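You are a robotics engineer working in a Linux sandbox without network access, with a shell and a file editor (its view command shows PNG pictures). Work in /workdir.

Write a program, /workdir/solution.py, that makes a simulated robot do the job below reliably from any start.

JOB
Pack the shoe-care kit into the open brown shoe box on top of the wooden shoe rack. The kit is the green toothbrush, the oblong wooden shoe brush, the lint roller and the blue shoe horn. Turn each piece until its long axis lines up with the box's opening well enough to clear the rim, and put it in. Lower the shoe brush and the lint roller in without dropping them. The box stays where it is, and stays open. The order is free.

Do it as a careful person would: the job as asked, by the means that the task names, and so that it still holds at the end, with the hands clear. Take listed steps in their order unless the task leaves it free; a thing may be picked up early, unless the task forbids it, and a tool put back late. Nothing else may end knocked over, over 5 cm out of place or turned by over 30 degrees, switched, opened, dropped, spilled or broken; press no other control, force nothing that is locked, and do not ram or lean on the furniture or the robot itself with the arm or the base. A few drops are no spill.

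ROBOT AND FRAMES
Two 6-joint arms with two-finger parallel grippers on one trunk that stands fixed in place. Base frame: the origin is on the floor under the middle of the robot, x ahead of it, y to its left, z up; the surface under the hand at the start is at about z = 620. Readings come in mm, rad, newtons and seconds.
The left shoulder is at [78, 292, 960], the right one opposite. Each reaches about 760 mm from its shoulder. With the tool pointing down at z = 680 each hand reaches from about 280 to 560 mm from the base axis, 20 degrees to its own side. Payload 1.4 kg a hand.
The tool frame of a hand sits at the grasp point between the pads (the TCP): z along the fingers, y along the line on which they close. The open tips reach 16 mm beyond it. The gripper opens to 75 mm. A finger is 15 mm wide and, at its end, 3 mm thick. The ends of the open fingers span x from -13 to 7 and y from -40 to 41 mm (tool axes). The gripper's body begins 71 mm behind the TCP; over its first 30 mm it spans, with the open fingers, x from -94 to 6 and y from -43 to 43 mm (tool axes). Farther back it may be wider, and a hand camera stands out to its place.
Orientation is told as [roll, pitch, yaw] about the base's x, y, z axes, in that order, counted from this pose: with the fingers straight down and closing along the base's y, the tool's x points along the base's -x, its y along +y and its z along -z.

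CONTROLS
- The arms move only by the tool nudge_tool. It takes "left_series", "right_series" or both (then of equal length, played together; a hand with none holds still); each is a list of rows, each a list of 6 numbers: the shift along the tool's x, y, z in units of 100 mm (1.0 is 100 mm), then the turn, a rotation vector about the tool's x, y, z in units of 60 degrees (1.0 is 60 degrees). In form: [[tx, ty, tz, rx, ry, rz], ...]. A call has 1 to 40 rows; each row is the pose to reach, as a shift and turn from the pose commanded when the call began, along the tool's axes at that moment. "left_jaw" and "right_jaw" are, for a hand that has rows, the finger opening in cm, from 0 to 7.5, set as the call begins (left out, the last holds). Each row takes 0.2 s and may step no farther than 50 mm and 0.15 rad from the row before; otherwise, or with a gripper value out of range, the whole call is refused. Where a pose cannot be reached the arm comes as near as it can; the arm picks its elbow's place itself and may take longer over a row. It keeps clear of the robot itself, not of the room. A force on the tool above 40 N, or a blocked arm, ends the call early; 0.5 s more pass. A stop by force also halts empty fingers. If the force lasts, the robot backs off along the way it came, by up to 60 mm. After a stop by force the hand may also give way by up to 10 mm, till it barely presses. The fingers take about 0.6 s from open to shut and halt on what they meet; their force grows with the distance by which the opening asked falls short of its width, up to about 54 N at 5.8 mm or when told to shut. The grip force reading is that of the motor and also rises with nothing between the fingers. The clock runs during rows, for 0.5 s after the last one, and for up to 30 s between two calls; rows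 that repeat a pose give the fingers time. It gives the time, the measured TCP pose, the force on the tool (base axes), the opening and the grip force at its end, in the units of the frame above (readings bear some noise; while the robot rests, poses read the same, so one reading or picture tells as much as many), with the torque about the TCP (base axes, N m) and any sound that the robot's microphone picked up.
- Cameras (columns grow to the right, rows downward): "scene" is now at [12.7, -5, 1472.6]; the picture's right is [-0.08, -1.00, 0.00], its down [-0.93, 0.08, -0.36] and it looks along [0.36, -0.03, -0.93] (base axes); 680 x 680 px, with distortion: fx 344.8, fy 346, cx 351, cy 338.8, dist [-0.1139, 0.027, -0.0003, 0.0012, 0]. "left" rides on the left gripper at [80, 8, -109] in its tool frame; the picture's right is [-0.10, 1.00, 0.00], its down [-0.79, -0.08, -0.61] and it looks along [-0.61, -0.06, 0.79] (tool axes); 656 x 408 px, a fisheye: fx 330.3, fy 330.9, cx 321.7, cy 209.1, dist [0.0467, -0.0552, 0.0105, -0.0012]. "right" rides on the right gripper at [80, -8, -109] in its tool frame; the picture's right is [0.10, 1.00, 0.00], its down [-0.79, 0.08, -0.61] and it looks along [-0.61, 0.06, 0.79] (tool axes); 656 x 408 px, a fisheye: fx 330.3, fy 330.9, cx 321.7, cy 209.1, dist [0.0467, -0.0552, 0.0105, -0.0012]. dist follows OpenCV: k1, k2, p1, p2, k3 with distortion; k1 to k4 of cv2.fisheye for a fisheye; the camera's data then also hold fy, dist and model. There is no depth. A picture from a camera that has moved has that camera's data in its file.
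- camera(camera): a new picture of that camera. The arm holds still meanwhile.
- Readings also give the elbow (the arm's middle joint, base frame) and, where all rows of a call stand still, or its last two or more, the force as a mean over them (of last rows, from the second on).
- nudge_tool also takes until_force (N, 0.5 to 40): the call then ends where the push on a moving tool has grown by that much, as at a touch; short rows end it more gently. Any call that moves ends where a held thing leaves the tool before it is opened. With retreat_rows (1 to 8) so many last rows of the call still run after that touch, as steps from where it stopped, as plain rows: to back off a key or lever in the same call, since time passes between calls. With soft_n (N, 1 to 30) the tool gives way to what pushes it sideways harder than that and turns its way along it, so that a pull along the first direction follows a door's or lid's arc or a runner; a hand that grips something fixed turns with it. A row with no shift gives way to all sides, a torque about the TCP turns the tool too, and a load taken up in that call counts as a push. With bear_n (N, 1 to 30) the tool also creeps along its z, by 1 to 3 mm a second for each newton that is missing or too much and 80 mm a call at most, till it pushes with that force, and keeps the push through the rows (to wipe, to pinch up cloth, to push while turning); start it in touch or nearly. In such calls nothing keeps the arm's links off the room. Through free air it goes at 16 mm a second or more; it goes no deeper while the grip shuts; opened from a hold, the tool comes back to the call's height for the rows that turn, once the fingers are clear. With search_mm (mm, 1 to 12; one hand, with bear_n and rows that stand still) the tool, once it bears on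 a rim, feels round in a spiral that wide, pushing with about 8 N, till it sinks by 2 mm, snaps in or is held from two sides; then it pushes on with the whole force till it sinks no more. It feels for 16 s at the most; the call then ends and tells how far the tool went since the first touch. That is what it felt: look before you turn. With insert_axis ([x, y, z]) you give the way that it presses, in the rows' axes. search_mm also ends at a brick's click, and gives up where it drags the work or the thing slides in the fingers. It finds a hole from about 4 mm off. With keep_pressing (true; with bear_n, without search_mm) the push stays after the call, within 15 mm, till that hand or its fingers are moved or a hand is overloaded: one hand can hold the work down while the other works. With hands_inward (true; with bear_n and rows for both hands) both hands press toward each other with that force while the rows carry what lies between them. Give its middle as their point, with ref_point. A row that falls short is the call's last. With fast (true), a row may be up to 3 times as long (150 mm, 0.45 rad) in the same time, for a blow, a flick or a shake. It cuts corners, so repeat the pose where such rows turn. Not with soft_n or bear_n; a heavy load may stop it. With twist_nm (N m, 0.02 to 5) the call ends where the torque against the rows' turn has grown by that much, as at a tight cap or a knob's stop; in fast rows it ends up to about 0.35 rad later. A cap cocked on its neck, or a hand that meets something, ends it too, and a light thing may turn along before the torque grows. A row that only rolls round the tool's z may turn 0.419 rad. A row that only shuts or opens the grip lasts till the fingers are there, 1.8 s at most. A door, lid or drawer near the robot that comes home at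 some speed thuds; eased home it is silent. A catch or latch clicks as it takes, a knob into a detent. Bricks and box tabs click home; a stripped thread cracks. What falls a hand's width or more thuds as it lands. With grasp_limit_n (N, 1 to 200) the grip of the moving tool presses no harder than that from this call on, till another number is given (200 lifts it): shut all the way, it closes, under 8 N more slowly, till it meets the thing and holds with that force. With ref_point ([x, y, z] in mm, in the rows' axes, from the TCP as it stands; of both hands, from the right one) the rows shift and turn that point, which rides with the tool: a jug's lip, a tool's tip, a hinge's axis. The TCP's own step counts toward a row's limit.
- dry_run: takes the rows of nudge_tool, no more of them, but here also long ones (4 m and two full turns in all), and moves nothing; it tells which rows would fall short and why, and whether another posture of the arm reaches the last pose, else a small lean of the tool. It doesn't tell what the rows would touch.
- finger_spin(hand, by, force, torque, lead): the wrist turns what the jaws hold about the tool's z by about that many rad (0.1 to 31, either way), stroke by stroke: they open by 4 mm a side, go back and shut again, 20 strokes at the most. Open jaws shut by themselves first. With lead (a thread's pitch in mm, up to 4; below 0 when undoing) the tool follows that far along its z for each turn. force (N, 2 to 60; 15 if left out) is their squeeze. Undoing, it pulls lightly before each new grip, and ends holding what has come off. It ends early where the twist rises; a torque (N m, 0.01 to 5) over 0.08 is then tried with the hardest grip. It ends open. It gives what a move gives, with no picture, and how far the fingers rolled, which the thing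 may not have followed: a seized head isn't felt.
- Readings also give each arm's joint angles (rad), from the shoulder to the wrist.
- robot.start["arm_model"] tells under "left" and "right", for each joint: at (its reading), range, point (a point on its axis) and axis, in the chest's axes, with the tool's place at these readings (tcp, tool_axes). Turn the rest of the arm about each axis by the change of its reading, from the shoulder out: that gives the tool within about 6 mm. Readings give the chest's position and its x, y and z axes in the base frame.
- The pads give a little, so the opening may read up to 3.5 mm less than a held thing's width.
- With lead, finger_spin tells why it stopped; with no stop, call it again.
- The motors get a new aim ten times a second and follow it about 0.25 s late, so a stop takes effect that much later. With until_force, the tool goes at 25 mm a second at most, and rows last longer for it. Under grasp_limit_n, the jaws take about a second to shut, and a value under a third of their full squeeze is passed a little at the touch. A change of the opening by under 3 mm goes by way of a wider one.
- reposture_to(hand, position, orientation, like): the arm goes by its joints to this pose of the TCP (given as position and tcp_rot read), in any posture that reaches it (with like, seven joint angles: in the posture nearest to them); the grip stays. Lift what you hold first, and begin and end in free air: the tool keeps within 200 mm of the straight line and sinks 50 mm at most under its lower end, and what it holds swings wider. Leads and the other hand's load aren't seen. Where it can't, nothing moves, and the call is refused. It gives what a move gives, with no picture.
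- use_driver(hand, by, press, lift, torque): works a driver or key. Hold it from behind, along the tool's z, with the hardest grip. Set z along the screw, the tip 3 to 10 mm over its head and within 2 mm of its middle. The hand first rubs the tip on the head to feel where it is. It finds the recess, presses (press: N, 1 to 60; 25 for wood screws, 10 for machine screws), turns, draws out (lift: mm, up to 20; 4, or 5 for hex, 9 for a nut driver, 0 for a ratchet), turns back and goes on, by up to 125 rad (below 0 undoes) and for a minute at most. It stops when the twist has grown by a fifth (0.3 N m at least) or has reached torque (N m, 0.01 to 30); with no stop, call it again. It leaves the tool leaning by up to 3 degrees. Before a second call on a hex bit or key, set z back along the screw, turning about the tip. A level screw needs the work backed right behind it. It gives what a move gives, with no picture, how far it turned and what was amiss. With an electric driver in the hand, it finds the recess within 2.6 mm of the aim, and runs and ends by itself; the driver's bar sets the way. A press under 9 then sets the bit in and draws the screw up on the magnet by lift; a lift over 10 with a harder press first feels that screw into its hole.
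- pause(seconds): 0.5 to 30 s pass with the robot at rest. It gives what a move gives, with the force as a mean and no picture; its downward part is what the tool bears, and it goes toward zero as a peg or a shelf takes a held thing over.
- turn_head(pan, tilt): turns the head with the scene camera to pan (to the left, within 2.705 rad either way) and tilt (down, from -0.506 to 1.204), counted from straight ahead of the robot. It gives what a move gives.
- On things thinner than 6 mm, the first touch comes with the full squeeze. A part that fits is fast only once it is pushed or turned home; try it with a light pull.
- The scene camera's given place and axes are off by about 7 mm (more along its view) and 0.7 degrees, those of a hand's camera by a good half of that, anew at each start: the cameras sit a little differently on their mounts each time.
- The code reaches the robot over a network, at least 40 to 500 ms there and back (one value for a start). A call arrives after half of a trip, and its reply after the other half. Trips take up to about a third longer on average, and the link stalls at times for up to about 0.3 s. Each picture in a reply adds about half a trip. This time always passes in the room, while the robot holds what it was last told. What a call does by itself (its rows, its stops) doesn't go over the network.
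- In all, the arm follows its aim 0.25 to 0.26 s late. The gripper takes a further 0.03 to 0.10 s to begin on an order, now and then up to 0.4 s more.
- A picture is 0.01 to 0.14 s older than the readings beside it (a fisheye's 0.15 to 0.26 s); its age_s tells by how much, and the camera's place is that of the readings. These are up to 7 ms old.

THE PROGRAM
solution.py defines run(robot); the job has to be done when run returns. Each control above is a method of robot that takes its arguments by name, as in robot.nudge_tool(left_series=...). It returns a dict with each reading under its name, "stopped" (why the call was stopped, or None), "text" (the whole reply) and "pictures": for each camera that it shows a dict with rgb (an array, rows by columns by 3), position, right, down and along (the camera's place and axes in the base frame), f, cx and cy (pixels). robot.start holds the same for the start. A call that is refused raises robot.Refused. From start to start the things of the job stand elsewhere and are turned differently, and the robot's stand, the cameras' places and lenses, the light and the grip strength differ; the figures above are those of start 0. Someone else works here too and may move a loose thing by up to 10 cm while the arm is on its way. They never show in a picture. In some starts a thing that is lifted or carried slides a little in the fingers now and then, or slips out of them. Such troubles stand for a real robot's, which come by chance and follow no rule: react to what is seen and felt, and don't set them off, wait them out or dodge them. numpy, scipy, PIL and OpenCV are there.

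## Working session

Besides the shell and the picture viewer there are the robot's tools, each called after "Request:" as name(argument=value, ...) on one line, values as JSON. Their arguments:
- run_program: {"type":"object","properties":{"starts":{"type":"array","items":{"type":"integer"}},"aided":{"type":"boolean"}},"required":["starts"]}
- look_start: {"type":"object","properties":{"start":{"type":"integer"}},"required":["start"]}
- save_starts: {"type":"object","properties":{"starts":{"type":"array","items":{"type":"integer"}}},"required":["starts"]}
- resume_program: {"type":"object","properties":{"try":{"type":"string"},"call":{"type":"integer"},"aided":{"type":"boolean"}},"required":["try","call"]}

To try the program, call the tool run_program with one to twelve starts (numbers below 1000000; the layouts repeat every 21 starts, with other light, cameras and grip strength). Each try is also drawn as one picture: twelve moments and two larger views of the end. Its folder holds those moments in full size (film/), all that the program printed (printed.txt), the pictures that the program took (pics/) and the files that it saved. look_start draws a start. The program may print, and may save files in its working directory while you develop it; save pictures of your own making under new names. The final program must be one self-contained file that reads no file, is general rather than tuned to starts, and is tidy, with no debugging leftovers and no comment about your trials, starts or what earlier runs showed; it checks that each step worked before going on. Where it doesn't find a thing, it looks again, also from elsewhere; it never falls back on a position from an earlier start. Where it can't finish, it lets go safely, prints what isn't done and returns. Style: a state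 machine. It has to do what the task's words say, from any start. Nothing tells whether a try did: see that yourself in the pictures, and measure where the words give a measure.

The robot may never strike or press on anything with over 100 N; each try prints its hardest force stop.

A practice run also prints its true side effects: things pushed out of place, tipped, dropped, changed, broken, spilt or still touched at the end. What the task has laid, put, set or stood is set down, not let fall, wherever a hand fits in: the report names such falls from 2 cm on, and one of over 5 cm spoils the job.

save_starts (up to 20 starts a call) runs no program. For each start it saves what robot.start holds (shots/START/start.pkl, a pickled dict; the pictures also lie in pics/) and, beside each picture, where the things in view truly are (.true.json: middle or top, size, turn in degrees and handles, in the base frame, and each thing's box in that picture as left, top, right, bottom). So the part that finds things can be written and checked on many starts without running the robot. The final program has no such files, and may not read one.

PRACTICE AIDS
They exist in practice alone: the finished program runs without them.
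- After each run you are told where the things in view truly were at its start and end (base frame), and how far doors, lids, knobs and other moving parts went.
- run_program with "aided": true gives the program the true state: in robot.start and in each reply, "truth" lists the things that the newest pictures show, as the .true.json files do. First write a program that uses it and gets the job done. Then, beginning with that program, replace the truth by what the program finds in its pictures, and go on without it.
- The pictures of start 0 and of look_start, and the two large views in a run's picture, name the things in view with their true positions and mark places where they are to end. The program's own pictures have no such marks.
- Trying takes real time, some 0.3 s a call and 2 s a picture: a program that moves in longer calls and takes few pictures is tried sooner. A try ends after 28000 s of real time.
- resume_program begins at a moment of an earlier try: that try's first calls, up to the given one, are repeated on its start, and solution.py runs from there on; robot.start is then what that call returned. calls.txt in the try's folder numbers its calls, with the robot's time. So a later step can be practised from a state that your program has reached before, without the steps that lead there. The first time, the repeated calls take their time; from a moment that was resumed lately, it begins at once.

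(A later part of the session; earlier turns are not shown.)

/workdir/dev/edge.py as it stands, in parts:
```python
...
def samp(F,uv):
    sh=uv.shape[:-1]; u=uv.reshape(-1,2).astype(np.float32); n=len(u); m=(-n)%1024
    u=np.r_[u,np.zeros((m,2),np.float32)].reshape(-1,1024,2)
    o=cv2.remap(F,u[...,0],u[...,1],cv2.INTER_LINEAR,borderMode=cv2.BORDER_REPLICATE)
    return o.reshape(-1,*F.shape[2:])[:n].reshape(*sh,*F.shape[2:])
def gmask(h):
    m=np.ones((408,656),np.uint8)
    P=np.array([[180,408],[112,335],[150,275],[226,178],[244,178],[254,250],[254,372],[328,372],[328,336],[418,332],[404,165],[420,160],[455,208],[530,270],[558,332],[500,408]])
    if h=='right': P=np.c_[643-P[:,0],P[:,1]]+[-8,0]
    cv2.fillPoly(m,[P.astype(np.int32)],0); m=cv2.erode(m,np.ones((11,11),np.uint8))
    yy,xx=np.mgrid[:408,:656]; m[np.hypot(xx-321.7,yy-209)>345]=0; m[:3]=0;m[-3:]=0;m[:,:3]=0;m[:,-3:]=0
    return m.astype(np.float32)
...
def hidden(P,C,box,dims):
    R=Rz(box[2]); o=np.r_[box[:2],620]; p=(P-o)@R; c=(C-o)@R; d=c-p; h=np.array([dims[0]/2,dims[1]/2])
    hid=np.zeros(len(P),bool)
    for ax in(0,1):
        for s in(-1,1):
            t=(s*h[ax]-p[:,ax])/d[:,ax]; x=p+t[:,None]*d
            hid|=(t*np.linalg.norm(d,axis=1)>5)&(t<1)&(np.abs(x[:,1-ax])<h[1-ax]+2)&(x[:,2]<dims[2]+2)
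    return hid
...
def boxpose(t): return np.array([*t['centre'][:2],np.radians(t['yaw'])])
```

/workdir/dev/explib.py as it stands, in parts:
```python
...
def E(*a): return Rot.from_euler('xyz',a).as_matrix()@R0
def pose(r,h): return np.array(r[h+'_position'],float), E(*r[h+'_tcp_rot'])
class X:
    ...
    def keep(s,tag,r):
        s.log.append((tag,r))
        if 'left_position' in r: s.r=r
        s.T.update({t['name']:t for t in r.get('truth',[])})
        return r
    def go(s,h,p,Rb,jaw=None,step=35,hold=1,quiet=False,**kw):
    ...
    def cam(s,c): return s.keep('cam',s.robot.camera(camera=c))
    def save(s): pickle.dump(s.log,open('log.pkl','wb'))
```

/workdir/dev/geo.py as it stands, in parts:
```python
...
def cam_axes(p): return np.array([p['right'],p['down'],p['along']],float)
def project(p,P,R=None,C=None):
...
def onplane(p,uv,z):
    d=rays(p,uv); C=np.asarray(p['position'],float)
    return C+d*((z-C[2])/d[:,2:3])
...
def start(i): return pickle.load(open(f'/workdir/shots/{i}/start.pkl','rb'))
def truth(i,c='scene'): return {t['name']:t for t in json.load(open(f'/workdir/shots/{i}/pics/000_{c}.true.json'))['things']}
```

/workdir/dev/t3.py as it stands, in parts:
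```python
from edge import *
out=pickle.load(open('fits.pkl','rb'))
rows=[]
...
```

View /tmp/a.png

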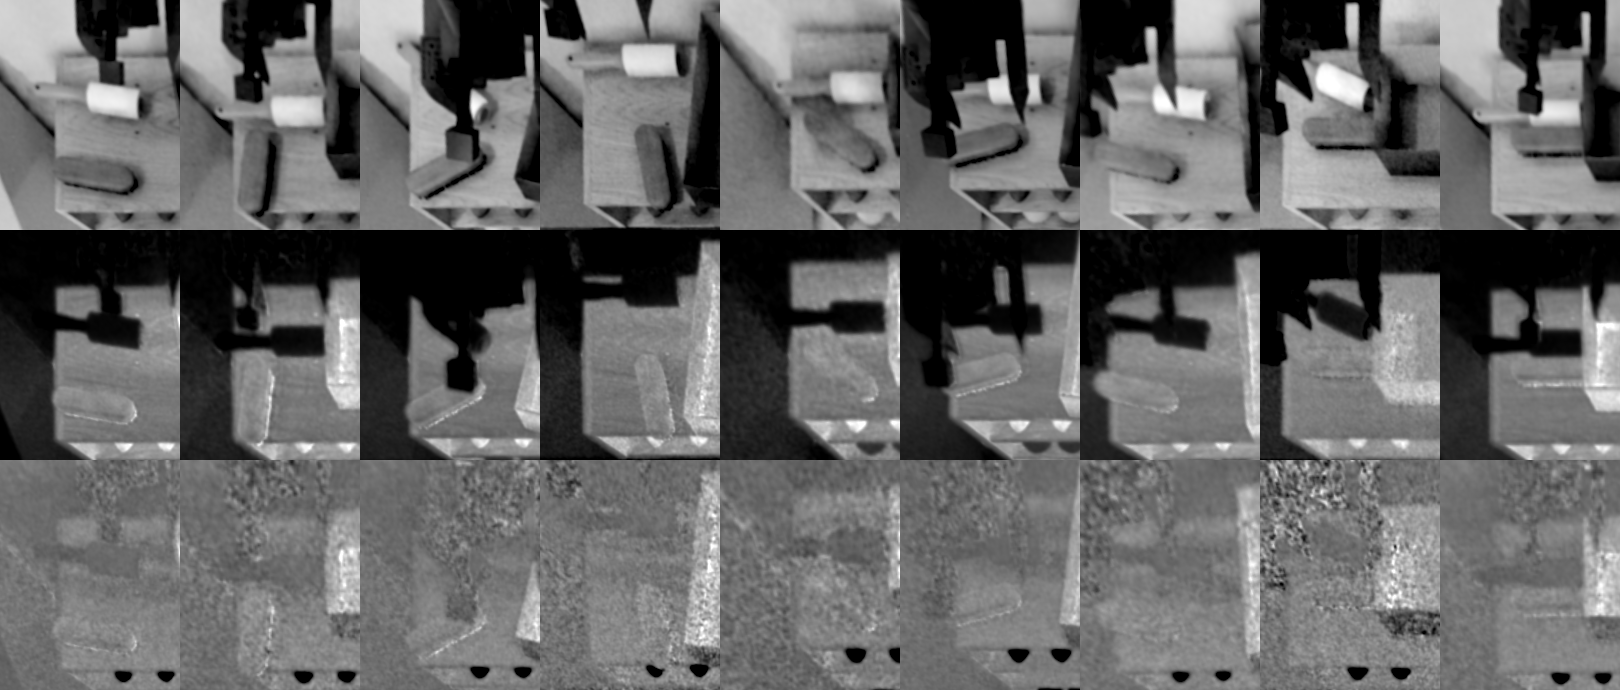

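```bash
cd /workdir; cat dev/explib.py > solution.py; cat >> solution.py <<'EOF'
def run(robot):
    x=X(robot); g=lambda *a,**k: x.go(*a,quiet=True,**k)
    g('left',[280,430,960],E(0,0,0)); g('right',[280,-430,960],E(0,0,0))
    x.keep('head',robot.turn_head(pan=0,tilt=1.1)); x.cam('scene')
    R=E(0,-1.2,0); g('left',[560,250,950],R,jaw=0); x.go('left',[680,250,950],R,step=8,until_force=12); x.cmd['left']=pose(x.r,'left')
    x.go('left',[520,250,950],R); g('left',[380,250,860],E(0,0,0))
    ER={'left':(np.array([1.7,-3.7,-.2]),[.4,-1.6,-1.1]),'right':(np.array([-1,-2,4.5]),[.4,1.9,2.1])}
    for h,name,s,z,w,yaw in(('left','shoe brush',0,656,7.5,-7),('left','lint roller',-50,650,5.5,-90),('right','shoe horn',10,628,6.5,-72),('right','toothbrush',-25,628,4.5,37)):
        t=x.T[name]; a=np.radians(t['yaw']+(90 if name=='shoe horn' else 0)); c=np.array([*t['centre'][:2],0.])+s*np.array([np.cos(a),np.sin(a),0])-ER[h][0]
        R=Rot.from_rotvec(-np.radians(ER[h][1])).as_matrix()@E(0,0,np.radians(yaw)); Z=np.array([0,0,1.])
        print(name)
        g(h,c+800*Z,R,jaw=w); x.cam(h); g(h,c+(z+45)*Z,R); x.cam(h)
        r=x.go(h,c+z*Z,R,step=5,until_force=6,hold=0)
        if r['stopped']: x.cmd[h]=pose(r,h); x.log.append(('note',r['text']))
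        x.cam(h)
        p=x.cmd[h][0]; x.go(h,p,x.cmd[h][1],jaw=0,hold=4); x.cam(h)
        x.go(h,c+780*Z,R); x.cam(h); x.cam('scene'); print('  ',x.T[name]['centre'],x.T[name]['yaw'],x.T[name]['tilt'])
        g(h,c+(z+30)*Z,R); r=x.go(h,c+(z-15)*Z,R,step=5,until_force=6,hold=0)
        if r['stopped']: x.cmd[h]=pose(r,h)
        g(h,x.cmd[h][0],x.cmd[h][1],jaw=w,hold=4); g(h,c+800*Z,R)
    x.save()
EOF
```

```text
(no output)
```

Request:
run_program(starts=[2], aided=true)

```text
start 2: the program ran to its end; ended at 113 s after 68 calls; force stops 0; side effects: none; picture: runs/006_start2/film.png
truly, at the start (base frame, mm): shoe brush middle [341.0, 338.0, 641.0], turned -7.0 degrees; shoe box middle [430.0, 20.0, 678.0], turned -90.0 degrees; lint roller middle [463.0, 305.0, 646.0], turned -90.0 degrees; shoe horn middle [310.0, -281.0, 628.0], turned 18.0 degrees; toothbrush middle [517.0, -310.0, 628.0], turned 37.0 degrees
truly, at the end (base frame, mm): shoe brush middle [341.0, 343.0, 641.0], turned -7.0 degrees; shoe box middle [430.0, 20.0, 678.0], turned -90.0 degrees; lint roller middle [453.0, 302.0, 646.0], turned -92.0 degrees; shoe horn middle [314.0, -283.0, 628.0], turned 20.0 degrees; toothbrush middle [491.0, -245.0, 628.0], turned 24.0 degrees; heeled shoe middle [422.0, 304.0, 472.0], turned 180.0 degrees; heeled shoe middle [422.0, 192.0, 472.0], turned 180.0 degrees; bunch of keys middle [342.0, 740.0, 803.0], turned -60.0 degrees
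truly, parts that move: right low cupboard door turns from 0 (shut) to 108 (open) degrees: 0 at the start, 0 to 0 on the way, 0 at the end
.3  0.5] F [0.1, 1.0, -0.5] w 54.9 0.1 stopped in row 6 (left hand): the force on the tool changed by as much as was asked; the commanded pose now lies on the row's line, as far along as the tool got 49.2
go left [460. 360. 673.] err [-0.9 -0.3  0.1] [-0.1  0.2 -0.1] F [1.2, -0.6, 0.0] w 0.0 42.5 None 52.1
go left [461. 359. 780.] err [-1.8  0.  -4.1] [-0.1  0.7 -0.1] F [1.4, 0.4, -2.3] w 0.0 42.4 None 54.6
   [463.0, 305.0, 646.0] -90.0 0
go left [461. 359. 635.] err [ 6.   1.  26.2] [ 0.3 -1.1 -0.2] F [3.8, 0.3, -0.5] w 0.0 42.2 stopped in row 8 (left hand): the force on the tool changed by as much as was asked; the commanded pose now lies on the row's line, as far along as the tool got 60.0
shoe horn
go right [ 308. -269.  624.] err [-8.1  0.1 11.8] [0.1 0.9 0.1] F [0.6, 0.0, 0.0] w 65.0 0.1 stopped in row 9 (right hand): the force on the tool changed by as much as was asked; the commanded pose now lies on the row's line, as far along as the tool got 73.3
go right [ 300. -269.  635.] err [ 0.  -0.9  0.1] [-0.1 -0.  -0.1] F [0.8, -0.4, 0.4] w 37.7 55.4 None 76.2
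go right [ 308. -269.  776.] err [-2.6  0.1 -3.6] [-0.2  0.6  0.1] F [0.0, -0.5, -2.3] w 37.7 55.1 None 78.9
   [309.0, -283.0, 764.0] 20.0 2
go right [ 308. -269.  608.] err [ 1.1 -1.1 26.8] [-0.3  0.  -0.1] F [0.2, 0.8, 0.1] w 37.4 55.3 stopped in row 6 (right hand): the force on the tool changed by as much as was asked; the commanded pose now lies on the row's line, as far along as the tool got 84.1
toothbrush
go right [ 498. -323.  796.] err [-53.9  -1.2  23.1] [-0.4  7.8 -7.1] F [3.5, -0.6, -0.3] w 44.5 0.1 stopped in row 17 (right hand): the arm was blocked (forearm on something outside); the commanded pose is now the measured one 92.5
go right [ 498. -323.  668.] err [-39.8  -1.  136.7] [-0.1  3.6 -7.4] F [3.0, 0.2, -0.4] w 44.5 0.1 stopped in row 2 (right hand): the arm was blocked; the commanded pose is now the measured one 94.4
go right [ 498. -323.  624.] err [-40.2  -0.8 142.9] [-0.1  2.9 -7.4] F [0.6, -0.6, 1.5] w 44.5 0.0 None 97.7
go right [ 498. -323.  624.] err [-41.3  -0.8 140.3] [-0.   3.3 -7.4] F [-0.4, -0.5, 1.1] w 0.0 41.8 None 100.4
go right [ 498. -323.  776.] err [-59.4  -0.8  63.3] [-0.5  9.8 -7.4] F [6.3, -0.1, -0.6] w 0.0 42.3 stopped in row 5 (right hand): the arm was blocked; the commanded pose is now the measured one 102.8
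   [517.0, -310.0, 628.0] 37.0 0
go right [ 498. -323.  608.] err [-78.7  -0.6  68.9] [-0.4  8.2 -7.4] F [-0.4, -0.2, 2.1] w 0.0 42.4 None 108.7
```

```bash
cd /workdir; cut -c1-175 runs/006_start2/printed.txt | head -14; cd dev; python3 -c "
from edge import *
log=pickle.load(open('../runs/006_start2/log.pkl','rb'))
ims=[]
for i,(tag,r) in enumerate(log):
    if tag=='go' and i>55: print(i,r['right_position'],r['right_tcp_rot'],r['right_joint angles'],[t['centre'] for t in r['truth'] if t['name']=='toothbrush'])
    if tag=='cam':
        (h,p),=r['pictures'].items()
        if h!='scene': ims.append(cv2.resize(np.clip(p['rgb']*1.7,0,255).astype(np.uint8),None,fx=.58,fy=.58,interpolation=cv2.INTER_AREA))
cv2.imwrite('/tmp/a.png',np.vstack([np.hstack(ims[k*5:k*5+5]) for k in range(4)])[...,::-1])
"
```

```text
go left [680 250 950] err [-94.   -1.    2.2] [0.2 0.6 0. ] F [0.3, 0.0, 1.7] w 0.0 39.7 stopped in row 6 (left hand): the force on the tool changed by as much as was asked; t
go left [520 250 950] err [ 3.2  1.1 -4.8] [-0.  -0.2 -0.4] F [4.1, -0.2, -0.4] w 0.0 40.0 None 14.9
shoe brush
go left [339. 342. 656.] err [ 3.4  1.3 -2.4] [ 0.2 -0.7  0.2] F [-1.3, -0.7, 2.3] w 74.9 0.0 None 25.5
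go left [339. 342. 656.] err [ 3.5  0.3 -2.5] [-0.  -0.7  0. ] F [-1.9, -0.3, 2.8] w 48.9 54.9 None 28.2
go left [339. 342. 780.] err [-2.3 -0.1 -9.8] [-0.1  0.1  0.1] F [-0.3, -0.4, -3.0] w 48.9 55.1 None 30.8
   [336.0, 342.0, 757.0] -7.0 1
go left [339. 342. 641.] err [ 3.   0.2 12.8] [ 0.1 -0.6  0. ] F [1.0, 0.2, -0.6] w 48.9 55.3 stopped in row 8 (left hand): the force on the tool changed by as much as was ask
lint roller
go left [461. 359. 650.] err [-1.8  1.7 22.9] [-0.   0.3  0.5] F [0.1, 1.0, -0.5] w 54.9 0.1 stopped in row 6 (left hand): the force on the tool changed by as much as was aske
go left [460. 360. 673.] err [-0.9 -0.3  0.1] [-0.1  0.2 -0.1] F [1.2, -0.6, 0.0] w 0.0 42.5 None 52.1
go left [461. 359. 780.] err [-1.8  0.  -4.1] [-0.1  0.7 -0.1] F [1.4, 0.4, -2.3] w 0.0 42.4 None 54.6
   [463.0, 305.0, 646.0] -90.0 0
go left [461. 359. 635.] err [ 6.   1.  26.2] [ 0.3 -1.1 -0.2] F [3.8, 0.3, -0.5] w 0.0 42.2 stopped in row 8 (left hand): the force on the tool changed by as much as was aske
56 [444.1, -324.2, 818.6] [0.04, 0.096, 0.487] [-0.005, 0.812, 0.0, 1.358, 1.075, 1.581, -0.489] [[517.0, -310.0, 628.0]]
58 [458.2, -324.0, 805.2] [0.005, 0.032, 0.48] [-0.005, 0.813, 0.0, 1.395, 0.965, 1.581, -0.483] [[517.0, -310.0, 628.0]]
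60 [457.8, -323.8, 766.4] [0.0, 0.021, 0.48] [-0.005, 0.871, 0.0, 1.456, 0.833, 1.581, -0.483] [[517.0, -310.0, 628.0]]
62 [456.7, -323.8, 763.8] [0.004, 0.026, 0.48] [-0.005, 0.878, 0.0, 1.456, 0.834, 1.581, -0.483] [[517.0, -310.0, 628.0]]
64 [438.6, -323.8, 838.8] [0.056, 0.128, 0.485] [-0.003, 0.798, 0.0, 1.309, 1.175, 1.581, -0.483] [[517.0, -310.0, 628.0]]
67 [426.1, -323.7, 723.1] [0.044, 0.103, 0.482] [-0.005, 0.946, 0.0, 1.538, 0.77, 1.581, -0.485] [[517.0, -310.0, 628.0]]
68 [419.3, -323.6, 677.4] [0.044, 0.103, 0.483] [-0.003, 1.047, 0.0, 1.56, 0.646, 1.58, -0.483] [[494.0, -250.0, 628.0]]
69 [418.8, -323.7, 677.0] [0.044, 0.103, 0.482] [-0.005, 1.047, 0.0, 1.564, 0.644, 1.58, -0.483] [[491.0, -245.0, 628.0]]
70 [430.0, -323.9, 847.4] [0.08, 0.171, 0.487] [-0.005, 0.803, 0.0, 1.278, 1.25, 1.58, -0.485] [[491.0, -245.0, 628.0]]
```

View /tmp/a.png

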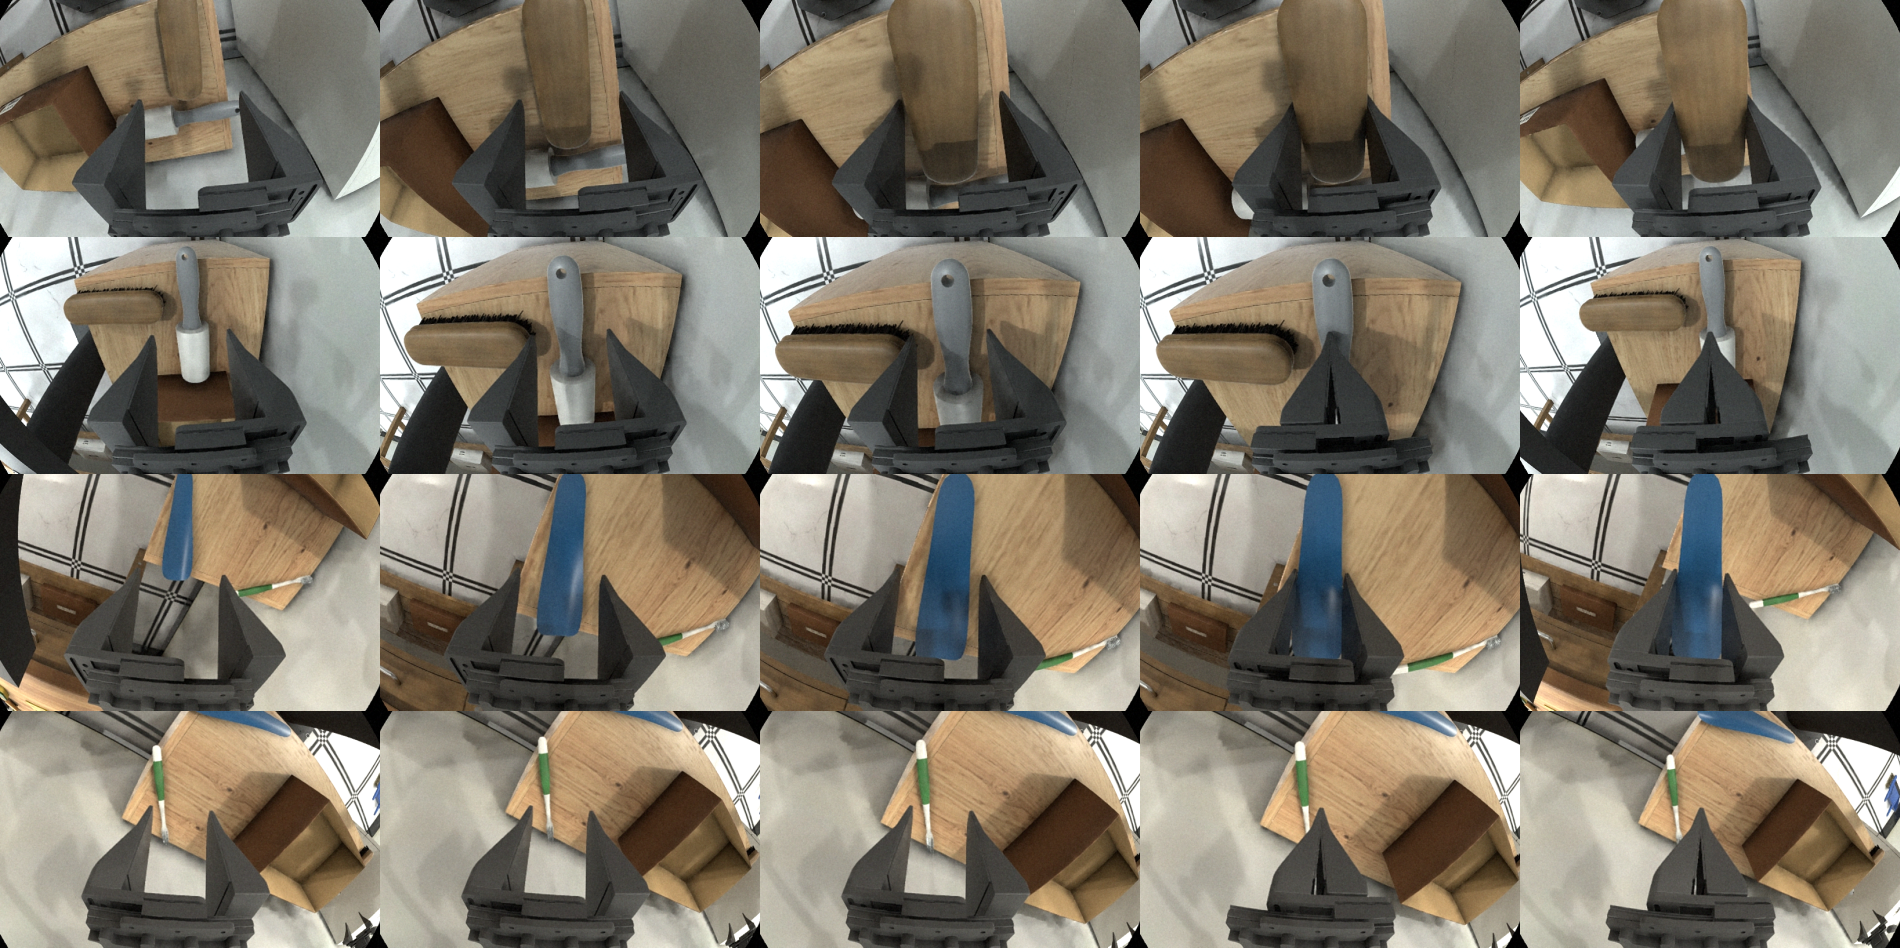

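```bash
cd /workdir; cat dev/explib.py > solution.py; cat >> solution.py <<'EOF'
def run(robot):
    x=X(robot); g=lambda *a,**k: x.go(*a,quiet=True,**k)
    g('left',[280,430,960],E(0,0,0)); g('right',[280,-430,960],E(0,0,0))
    g('right',[380,-200,930],E(0,0,1.2),jaw=7.5); g('right',[380,-100,950],E(0,-1.15,1.57))
    g('left',[380,300,800],E(0,0,0)); x.cam('right')
    g('left',[450,300,800],E(0,-.5,0)); x.cam('right')
    g('right',[380,-200,930],E(0,0,1.2)); g('right',[400,-250,800],E(0,0,0),jaw=3)
    for z in(680,650,640,636,632,628,624,620,616,620,624,628,632,636,640,650):
        r=g('right',[400,-250,z],E(0,0,0),step=10,hold=2); print(z,r['right_position'],r['right_wrist_force'])
    g('right',[400,-250,800],E(0,0,0))
    for f in (4,8,12):
      for xx in (330,420):
        g('right',[xx,-400+(xx-330)*2,740],E(0,0,0)) if xx==420 else g('right',[400,-200,740],E(0,0,1.2))
        p,R=x.cmd['right']
        r=x.robot.nudge_tool(right_series=[[0,0,.1*k,0,0,0] for k in range(1,13)],until_force=f); x.keep('go',r); print(f,r['right_position'],r['right_wrist_force'],(r['stopped']or'')[:18]); x.cmd['right']=(np.r_[p[:2],r['right_position'][2]],R)
        g('right',p,R)
    R=E(0,-1.2,0); g('left',[500,250,950],R,jaw=0); g('left',[570,250,950],R)
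    for xx in(580,590,600,610):
        r=g('left',[xx,250,950],R,hold=2); print(xx,r['left_position'],r['left_wrist_force'])
    g('left',[500,250,950],R)
    x.save()
EOF
```

```text
(no output)
```

Request:
run_program(starts=[2])

```text
start 2: the program ran to its end; ended at 116 s after 52 calls; force stops 0; side effects: none; picture: runs/007_start2/film.png
truly, at the start (base frame, mm): shoe brush middle [341.0, 338.0, 641.0], turned -7.0 degrees; shoe box middle [430.0, 20.0, 678.0], turned -90.0 degrees; lint roller middle [463.0, 305.0, 646.0], turned -90.0 degrees; shoe horn middle [310.0, -281.0, 628.0], turned 18.0 degrees; toothbrush middle [517.0, -310.0, 628.0], turned 37.0 degrees
truly, at the end (base frame, mm): shoe brush middle [341.0, 338.0, 641.0], turned -7.0 degrees; shoe box middle [430.0, 20.0, 678.0], turned -90.0 degrees; lint roller middle [463.0, 305.0, 646.0], turned -90.0 degrees; shoe horn middle [310.0, -281.0, 628.0], turned 18.0 degrees; toothbrush middle [517.0, -310.0, 628.0], turned 37.0 degrees
680 [398.6, -249.4, 683.2] [-3.0, 0.4, 1.3]
650 [398.2, -249.6, 653.3] [-2.3, -0.9, 3.6]
640 [398.7, -250.3, 643.6] [-3.1, 0.1, 3.0]
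636 [400.1, -249.9, 639.7] [-1.8, 0.5, 3.2]
632 [399.0, -249.9, 635.5] [-3.1, -0.6, 3.6]
628 [399.2, -249.9, 635.2] [-3.4, 0.5, 4.7]
624 [399.3, -249.6, 635.0] [-4.3, -1.1, 6.7]
620 [399.4, -249.7, 634.7] [-4.2, -0.5, 10.3]
616 [399.4, -249.9, 634.3] [-4.0, -0.1, 11.6]
620 [399.5, -249.9, 634.6] [-1.7, 0.5, 9.1]
624 [399.5, -249.7, 634.8] [0.7, 0.5, 5.6]
628 [399.6, -249.7, 635.1] [2.7, 0.7, 3.6]
632 [399.9, -249.8, 635.4] [3.2, -0.9, 0.8]
636 [399.8, -249.8, 635.7] [3.3, 0.3, 0.2]
640 [396.9, -250.2, 636.0] [4.0, 1.1, -3.1]
650 [399.8, -249.8, 646.0] [3.2, 0.6, -3.4]
4 [400.5, -200.9, 709.6] [2.1, 1.2, -1.6] stopped in row 4 (
4 [418.4, -220.0, 732.6] [2.3, 1.4, -1.5] stopped in row 2 (
8 [399.5, -200.7, 695.2] [-1.2, -0.7, 0.6] stopped in row 6 (
8 [419.9, -219.8, 635.6] [1.6, 0.4, 0.0] stopped in row 12 
12 [398.8, -201.2, 693.7] [0.2, -0.1, 1.8] stopped in row 7 (
12 [418.2, -219.4, 635.5] [3.3, 0.1, -0.2] stopped in row 12 
580 [578.5, 249.4, 948.2] [-4.7, -0.3, 0.2]
590 [586.8, 249.5, 947.9] [-7.3, -0.1, 0.6]
600 [587.3, 249.4, 948.0] [-18.5, 1.2, 5.1]
610 [587.8, 249.4, 948.1] [-27.4, 1.9, 9.0]
```

```bash
cd /workdir/dev; python3 -c "
from edge import *
np.set_printoptions(suppress=True,linewidth=170,precision=1)
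log=pickle.load(open('../runs/007_start2/log.pkl','rb')); K=Kin(log[0][1],'left')
ims=[]
def wrist(K,q):
    t,R,A,P=K.fk(q,True); W=P[5]+A[5]*((P[4]-P[5])@A[5]); eu=P[3]-W; eu-=A[3]*(eu@A[3]); 
    return t,R,W,A[4],eu,A,P
for i,(tag,r) in enumerate(log):
    if tag!='cam': last=r; continue
    (h,p),=r['pictures'].items()
    t,R,W,er,eu,A,P=wrist(K,np.array(last['left_joint angles'])[J]); print((W-t)@R,er,eu,np.linalg.norm(eu),np.linalg.norm(P[2]-P[1]),np.linalg.norm(P[3]-P[2])); eu/=np.linalg.norm(eu)
    U,V=np.meshgrid(np.arange(-160,160,.5),np.arange(160,-200,-.5))
    o=samp(p['rgb'],project(p,W+U[...,None]*er+V[...,None]*eu)); o=(255*(o/160.).clip(0,1)**.6).astype(np.uint8).copy()
    for v in range(-160,161,40):
        cv2.line(o,(int((v+160)/.5),0),(int((v+160)/.5),720),(255,0,0)); cv2.putText(o,str(v),(int((v+160)/.5)+2,20),0,.4,(255,0,0))
        cv2.line(o,(0,int((160-v)/.5)),(640,int((160-v)/.5)),(255,0,0)); cv2.putText(o,str(v),(10,int((160-v)/.5)-3),0,.4,(255,0,0))
    ims.append(o)
cv2.imwrite('/tmp/a.png',np.hstack(ims)[...,::-1])
log=pickle.load(open('../runs/006_start2/log.pkl','rb')); K=Kin(log[0][1],'right')
for i in(56,58,60,62,64,67,68,70):
    t,R,W,er,eu,A,P=wrist(K,np.array(log[i][1]['right_joint angles'])[J]); print(i,W,er.round(2)*100,eu,603-W[0],log[i][1]['right_wrist_force'])
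"
```

```text
[ -44.     0.  -166.3] [ 1. -0.  0.] [-0.1  0.  74. ] 73.99433939074531 263.9516054128103 252.2410355195997
[ -44.     0.  -166.3] [0.9 0.  0.5] [-34.6  -0.1  65.4] 73.99434866262902 263.95160541281047 252.2410355195998
56 [ 500.  -302.4  979.5] [-99.   0.  10.] [ 7.7 -0.  73.7] 102.9724845611176 [3.5, -0.6, -0.3]
58 [ 502.  -302.4  970. ] [-100.    0.    3.] [ 2.4 -0.  74. ] 101.00905497322412 [3.0, 0.2, -0.4]
60 [ 499.9 -302.4  931.6] [-100.    0.    2.] [ 1.4 -0.  74.1] 103.07311137757671 [0.6, -0.6, 1.5]
62 [ 499.6 -302.4  928.7] [-100.    0.    3.] [ 2. -0. 74.] 103.35661502191425 [-0.4, -0.5, 1.1]
64 [ 499.9 -301.5  997.5] [-99.   0.  14.] [10.4 -0.  73.3] 103.1394826235449 [6.3, -0.1, -0.6]
67 [ 483.  -302.3  883.7] [-99.   0.  11.] [ 8.3 -0.  73.6] 120.00002932603513 [0.1, -0.6, 1.9]
68 [ 476.8 -301.5  838.3] [-99.   0.  11.] [ 8.3 -0.  73.6] 126.2216891001184 [-0.4, -0.2, 2.1]
70 [ 499.  -302.4 1003.5] [-98.   0.  19.] [14.  -0.1 72.7] 103.97167623862703 [-2.4, 0.0, -4.1]
```

View /tmp/a.png

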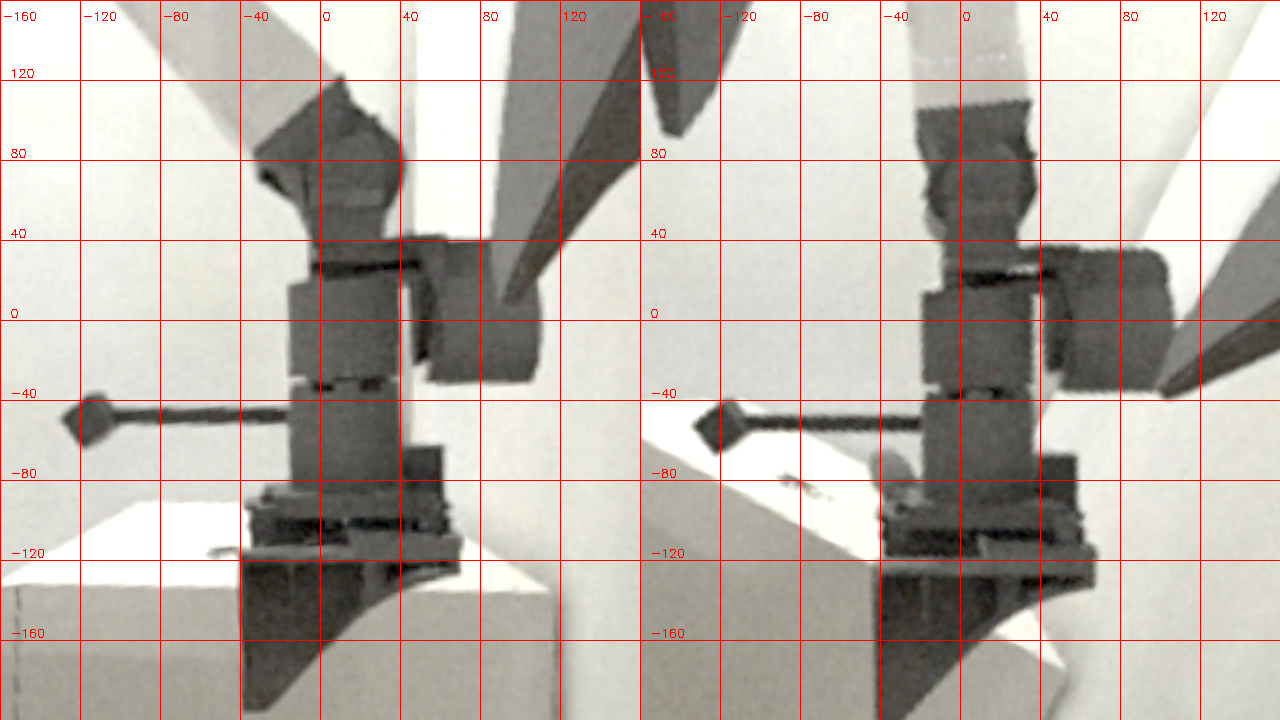

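```bash
cd /workdir; cat dev/explib.py > solution.py; cat >> solution.py <<'EOF'
def run(robot):
    x=X(robot); g=lambda *a,**k: x.go(*a,quiet=True,**k)
    g('left',[280,410,960],E(0,0,0)); g('right',[280,-410,960],E(0,0,0))
    x.keep('head',robot.turn_head(pan=0,tilt=1.1)); x.cam('scene'); x.cam('left'); x.cam('right')
    for h,s,names in(('left',1,('shoe brush','lint roller')),('right',-1,('shoe horn','toothbrush'))):
        g(h,[310,s*230,950],E(0,0,0)); x.cam(h)
        for n in names:
            t=x.T[n]; a=(t['yaw']+(90 if n=='shoe horn' else 0)+90+s*15)%180-90-s*15
            g(h,[min(t['centre'][0],420),t['centre'][1],830],E(0,0,np.radians(a))); x.cam(h)
        g(h,[280,s*410,960],E(0,0,0))
    x.save()
EOF
```

```text
(no output)
```

Request:
run_program(starts=[1,3,5,6,7,8,9,10,11,12], aided=true)

```text
start 1: the program ran to its end; ended at 33 s after 20 calls; force stops 0; side effects: none; picture: runs/008_start1/film.png
truly, at the start (base frame, mm): shoe brush middle [336.0, 303.0, 641.0], turned -99.0 degrees; shoe box middle [396.0, 19.0, 678.0], turned -169.0 degrees; lint roller middle [495.0, 317.0, 646.0], turned -99.0 degrees; shoe horn middle [404.0, -264.0, 628.0], turned -180.0 degrees; toothbrush middle [310.0, -254.0, 628.0], turned 54.0 degrees
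truly, at the end (base frame, mm): shoe brush middle [336.0, 303.0, 641.0], turned -99.0 degrees; shoe box middle [396.0, 19.0, 678.0], turned -169.0 degrees; lint roller middle [495.0, 317.0, 646.0], turned -99.0 degrees; shoe horn middle [404.0, -264.0, 628.0], turned -180.0 degrees; toothbrush middle [310.0, -254.0, 628.0], turned 54.0 degrees; bunch of keys middle [342.0, 740.0, 803.0], turned -60.0 degrees

start 3: the program ran to its end; ended at 36 s after 20 calls; force stops 0; side effects: none; picture: runs/008_start3/film.png
truly, at the start (base frame, mm): shoe brush middle [344.0, 275.0, 641.0], turned 71.0 degrees; shoe box middle [430.0, 20.0, 678.0], turned -90.0 degrees; lint roller middle [555.0, 308.0, 646.0], turned -97.0 degrees; shoe horn middle [395.0, -233.0, 628.0], turned 180.0 degrees; toothbrush middle [506.0, -278.0, 628.0], turned -51.0 degrees
truly, at the end (base frame, mm): shoe brush middle [344.0, 275.0, 641.0], turned 71.0 degrees; shoe box middle [430.0, 20.0, 678.0], turned -90.0 degrees; lint roller middle [555.0, 308.0, 646.0], turned -97.0 degrees; shoe horn middle [395.0, -233.0, 628.0], turned 180.0 degrees; toothbrush middle [506.0, -278.0, 628.0], turned -51.0 degrees; bunch of keys middle [342.0, 740.0, 803.0], turned -60.0 degrees

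start 5: the program ran to its end; ended at 39 s after 20 calls; force stops 0; side effects: none; picture: runs/008_start5/film.png
truly, at the start (base frame, mm): shoe brush middle [351.0, 296.0, 641.0], turned 94.0 degrees; shoe box middle [432.0, -14.0, 678.0], turned -1.0 degrees; lint roller middle [463.0, 305.0, 646.0], turned -90.0 degrees; shoe horn middle [346.0, -254.0, 628.0], turned 16.0 degrees; toothbrush middle [489.0, -294.0, 628.0], turned -78.0 degrees
truly, at the end (base frame, mm): shoe brush middle [351.0, 296.0, 641.0], turned 94.0 degrees; shoe box middle [432.0, -14.0, 678.0], turned -1.0 degrees; lint roller middle [463.0, 305.0, 646.0], turned -90.0 degrees; shoe horn middle [346.0, -254.0, 628.0], turned 16.0 degrees; toothbrush middle [489.0, -294.0, 628.0], turned -78.0 degrees; bunch of keys middle [342.0, 740.0, 803.0], turned -60.0 degrees

start 6: the program ran to its end; ended at 29 s after 20 calls; force stops 0; side effects: none; picture: runs/008_start6/film.png
truly, at the start (base frame, mm): shoe brush middle [370.0, 328.0, 641.0], turned -82.0 degrees; shoe box middle [430.0, 20.0, 678.0], turned -90.0 degrees; lint roller middle [463.0, 305.0, 646.0], turned -90.0 degrees; shoe horn middle [324.0, -257.0, 628.0], turned -5.0 degrees; toothbrush middle [509.0, -284.0, 628.0], turned -131.0 degrees
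truly, at the end (base frame, mm): shoe brush middle [370.0, 328.0, 641.0], turned -82.0 degrees; shoe box middle [430.0, 20.0, 678.0], turned -90.0 degrees; lint roller middle [463.0, 305.0, 646.0], turned -90.0 degrees; shoe horn middle [324.0, -257.0, 628.0], turned -5.0 degrees; toothbrush middle [509.0, -284.0, 628.0], turned -131.0 degrees; bunch of keys middle [342.0, 740.0, 803.0], turned -60.0 degrees

start 7: the program ran to its end; ended at 28 s after 20 calls; force stops 0; side effects: none; picture: runs/008_start7/film.png
truly, at the start (base frame, mm): shoe brush middle [378.0, 318.0, 641.0], turned 120.0 degrees; shoe box middle [419.0, 48.0, 678.0], turned 169.0 degrees; lint roller middle [532.0, 311.0, 646.0], turned 116.0 degrees; shoe horn middle [395.0, -233.0, 628.0], turned -180.0 degrees; toothbrush middle [311.0, -222.0, 628.0], turned 71.0 degrees
truly, at the end (base frame, mm): shoe brush middle [378.0, 318.0, 641.0], turned 120.0 degrees; shoe box middle [419.0, 48.0, 678.0], turned 169.0 degrees; lint roller middle [532.0, 311.0, 646.0], turned 116.0 degrees; shoe horn middle [395.0, -233.0, 628.0], turned -180.0 degrees; toothbrush middle [311.0, -222.0, 628.0], turned 71.0 degrees; bunch of keys middle [342.0, 740.0, 803.0], turned -60.0 degrees

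start 8: the program ran to its end; ended at 29 s after 20 calls; force stops 0; side effects: none; picture: runs/008_start8/film.png
truly, at the start (base frame, mm): shoe brush middle [335.0, 242.0, 641.0], turned 11.0 degrees; shoe box middle [411.0, 54.0, 678.0], turned 174.0 degrees; lint roller middle [546.0, 303.0, 646.0], turned -90.0 degrees; shoe horn middle [484.0, -256.0, 628.0], turned 173.0 degrees; toothbrush middle [329.0, -306.0, 628.0], turned 34.0 degrees
truly, at the end (base frame, mm): shoe brush middle [335.0, 242.0, 641.0], turned 11.0 degrees; shoe box middle [411.0, 54.0, 678.0], turned 174.0 degrees; lint roller middle [546.0, 303.0, 646.0], turned -90.0 degrees; shoe horn middle [484.0, -256.0, 628.0], turned 173.0 degrees; toothbrush middle [329.0, -306.0, 628.0], turned 34.0 degrees; bunch of keys middle [342.0, 740.0, 803.0], turned -60.0 degrees

start 9: the program ran to its end; ended at 30 s after 20 calls; force stops 0; side effects: none; picture: runs/008_start9/film.png
truly, at the start (base frame, mm): shoe brush middle [340.0, 278.0, 641.0], turned 27.0 degrees; shoe box middle [421.0, 23.0, 678.0], turned -174.0 degrees; lint roller middle [463.0, 305.0, 646.0], turned -90.0 degrees; shoe horn middle [311.0, -278.0, 628.0], turned -2.0 degrees; toothbrush middle [446.0, -297.0, 628.0], turned 79.0 degrees
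truly, at the end (base frame, mm): shoe brush middle [340.0, 278.0, 641.0], turned 27.0 degrees; shoe box middle [421.0, 23.0, 678.0], turned -174.0 degrees; lint roller middle [463.0, 305.0, 646.0], turned -90.0 degrees; shoe horn middle [311.0, -278.0, 628.0], turned -2.0 degrees; toothbrush middle [446.0, -297.0, 628.0], turned 79.0 degrees; bunch of keys middle [342.0, 740.0, 803.0], turned -60.0 degrees

start 10: the program ran to its end; ended at 28 s after 20 calls; force stops 0; side effects: none; picture: runs/008_start10/film.png
truly, at the start (base frame, mm): shoe brush middle [407.0, 234.0, 641.0], turned 54.0 degrees; shoe box middle [480.0, -30.0, 678.0], turned -90.0 degrees; lint roller middle [513.0, 255.0, 646.0], turned -90.0 degrees; shoe horn middle [531.0, -326.0, 628.0], turned 172.0 degrees; toothbrush middle [470.0, -330.0, 628.0], turned -90.0 degrees; bunch of keys middle [392.0, 690.0, 803.0], turned -60.0 degrees; right low cupboard door middle [231.0, 712.0, 640.0], turned to 0.0 degrees (shut 0.0, open 108.0)
truly, at the end (base frame, mm): shoe brush middle [407.0, 234.0, 641.0], turned 54.0 degrees; shoe box middle [480.0, -30.0, 678.0], turned -90.0 degrees; lint roller middle [513.0, 255.0, 646.0], turned -90.0 degrees; shoe horn middle [531.0, -326.0, 628.0], turned 172.0 degrees; toothbrush middle [470.0, -330.0, 628.0], turned -90.0 degrees; bunch of keys middle [392.0, 690.0, 803.0], turned -60.0 degrees; right low cupboard door middle [231.0, 712.0, 640.0], turned to 0.0 degrees (shut 0.0, open 108.0)
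truly, parts that move: right low cupboard door turns from 0 (shut) to 108 (open) degrees: 0 at the start, 0 to 0 on the way, 0 at the end

start 11: the program ran to its end; ended at 30 s after 20 calls; force stops 0; side effects: none; picture: runs/008_start11/film.png
truly, at the start (base frame, mm): shoe brush middle [401.0, 323.0, 641.0], turned 105.0 degrees; shoe box middle [467.0, 33.0, 678.0], turned 173.0 degrees; lint roller middle [513.0, 305.0, 646.0], turned -90.0 degrees; shoe horn middle [353.0, -247.0, 628.0], turned -4.0 degrees; toothbrush middle [516.0, -177.0, 628.0], turned 180.0 degrees
truly, at the end (base frame, mm): shoe brush middle [401.0, 323.0, 641.0], turned 105.0 degrees; shoe box middle [467.0, 33.0, 678.0], turned 173.0 degrees; lint roller middle [513.0, 305.0, 646.0], turned -90.0 degrees; shoe horn middle [353.0, -247.0, 628.0], turned -4.0 degrees; toothbrush middle [516.0, -177.0, 628.0], turned 180.0 degrees; bunch of keys middle [392.0, 740.0, 803.0], turned -60.0 degrees

start 12: the program ran to its end; ended at 30 s after 20 calls; force stops 0; side effects: none; picture: runs/008_start12/film.png
truly, at the start (base frame, mm): shoe brush middle [399.0, 308.0, 641.0], turned -97.0 degrees; shoe box middle [454.0, 12.0, 678.0], turned 0.0 degrees; lint roller middle [547.0, 304.0, 646.0], turned -49.0 degrees; shoe horn middle [544.0, -263.0, 628.0], turned 170.0 degrees; toothbrush middle [349.0, -254.0, 628.0], turned 103.0 degrees; bunch of keys middle [392.0, 740.0, 803.0], turned -60.0 degrees
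truly, at the end (base frame, mm): shoe brush middle [399.0, 308.0, 641.0], turned -97.0 degrees; shoe box middle [454.0, 12.0, 678.0], turned 0.0 degrees; lint roller middle [547.0, 304.0, 646.0], turned -49.0 degrees; shoe horn middle [544.0, -263.0, 628.0], turned 170.0 degrees; toothbrush middle [349.0, -254.0, 628.0], turned 103.0 degrees; bunch of keys middle [392.0, 740.0, 803.0], turned -60.0 degrees
```

```bash
cd /workdir/dev; cat > t5.py <<'EOF'
from edge import *
np.set_printoptions(suppress=True,linewidth=170,precision=2)
# nominal mount
for i in (0,5,17):
    s=start(i)
    for h in('left','right'):
        t,R=pose(s,h);p=s['pictures'][h]; print(h,(p['position']-t)@R,(cam_axes(p)@R).ravel().round(3))
# exposure stability and finger back-projection
log=pickle.load(open('../runs/004_start4/log.pkl','rb'))
out=pickle.load(open('fits.pkl','rb'))
for st in(4,16):
  v=[]
  for h,last,p,x,sd,D in out[st]:
    R,C=D['cam']; L=np.log(cv2.GaussianBlur(p['rgb'].astype(np.float32),(0,0),1)+3); F=np.dstack([L.mean(2),L[...,0]-L[...,2],L[...,1]-.5*(L[...,0]+L[...,2])])
    X,Y=np.meshgrid(np.arange(280,580,6.),np.arange(-300,390,6.)); Q=np.stack([X,Y,620+0*X],-1).reshape(-1,3); b=boxpose(truth(st)['shoe box'])
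    Q=Q[~hidden(Q,C,b,(330,210,116))&(np.abs(Q[:,1]-b[1])>160)]; uv=project(p,Q,R,C); uv=uv[samp(gmask(h),uv)>.9]
    if len(uv)>50: v.append(np.median(samp(F,uv),0))
  print(st,np.array(v).T)
log=pickle.load(open('../runs/005_start2/log.pkl','rb')); ims=[]
for tag,r in log[:23]:
    if tag!='cam': last=r; continue
    (h,p),=r['pictures'].items()
    if h=='scene': continue
    w=last[h+'_width']
    if w<70: continue
    t,R=pose(last,h)
    for kind in range(3):
        Z,A=np.meshgrid(np.arange(-75,25,.25),np.arange(-80,80,.25) if kind==0 else np.arange(-60,15,.25),indexing='ij')
        Q=np.stack([6+0*A,A,Z],-1) if kind==0 else np.stack([A,0*A+(w/2 if kind==1 else -w/2),Z],-1)
        o=samp(p['rgb'],project(p,Q@R.T+t)); o=(255*(o/140.).clip(0,1)**.6).astype(np.uint8).copy(); a0=A[0,0]
        for v in range(-80,81,20): cv2.line(o,(int((v-a0)*4),0),(int((v-a0)*4),400),(255,0,0)); cv2.putText(o,str(v),(int((v-a0)*4)+2,395),0,.4,(255,0,0))
        for v in range(-60,21,20): cv2.line(o,(0,int((v+75)*4)),(640,int((v+75)*4)),(255,0,0)); cv2.putText(o,str(v),(2,int((v+75)*4)-3),0,.4,(255,0,0))
        ims.append(o)
cv2.imwrite('/tmp/a.png',np.vstack([np.hstack(ims[:3]),np.hstack(ims[3:6])])[...,::-1])
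print(onplane(start(0)['pictures']['scene'],[[350,392]],910),onplane(start(0)['pictures']['scene'],[[350,392]],880))
EOF
python3 t5.py
```

```text
left [  79.53    7.83 -108.97] [-0.1   0.99  0.   -0.79 -0.08 -0.61 -0.61 -0.06  0.79]
right [  80.95   -7.74 -109.34] [ 0.1   0.99  0.   -0.79  0.08 -0.61 -0.61  0.06  0.79]
left [  79.72    7.04 -108.31] [-0.1   1.    0.   -0.79 -0.07 -0.61 -0.61 -0.06  0.79]
right [  80.2    -7.18 -109.01] [ 0.1   0.99 -0.   -0.79  0.08 -0.61 -0.61  0.06  0.79]
left [  79.57    8.07 -108.68] [-0.1   0.99  0.   -0.79 -0.08 -0.61 -0.61 -0.06  0.79]
right [  80.92   -8.34 -109.1 ] [ 0.1   0.99  0.   -0.79  0.08 -0.61 -0.61  0.06  0.79]
4 [[4.18 4.14 4.28 4.04 4.24 4.22 4.15 4.17 4.16 4.27 4.19 4.1  3.99 4.27 4.18 4.15 4.26 4.17 4.15 4.24 4.16 4.1  4.09 4.   4.   4.07 4.08 4.1 ]
 [0.38 0.37 0.38 0.38 0.34 0.36 0.37 0.37 0.34 0.37 0.37 0.39 0.38 0.37 0.38 0.38 0.4  0.36 0.37 0.31 0.36 0.38 0.34 0.4  0.4  0.41 0.38 0.39]
 [0.05 0.05 0.04 0.05 0.05 0.04 0.05 0.05 0.05 0.04 0.04 0.04 0.05 0.05 0.05 0.05 0.05 0.04 0.04 0.04 0.04 0.05 0.04 0.05 0.05 0.05 0.05 0.05]]
16 [[4.17 4.07 4.11 4.17 4.23 4.12 3.92 4.18 4.16 4.18 4.06 4.14 4.24 4.17 4.17 4.16 4.22 3.93 4.17 4.2  4.15 3.9  4.14 4.1  4.08 4.13 4.1 ]
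 [0.34 0.34 0.35 0.35 0.36 0.32 0.37 0.34 0.35 0.35 0.36 0.34 0.34 0.22 0.22 0.22 0.21 0.21 0.21 0.21 0.22 0.23 0.22 0.22 0.24 0.22 0.22]
 [0.01 0.01 0.01 0.01 0.01 0.   0.01 0.01 0.01 0.01 0.01 0.01 0.01 0.03 0.03 0.02 0.02 0.02 0.02 0.02 0.02 0.02 0.02 0.03 0.03 0.03 0.03]]
[[136.93 -13.86 910.  ]] [[143.56 -14.33 880.  ]]
```

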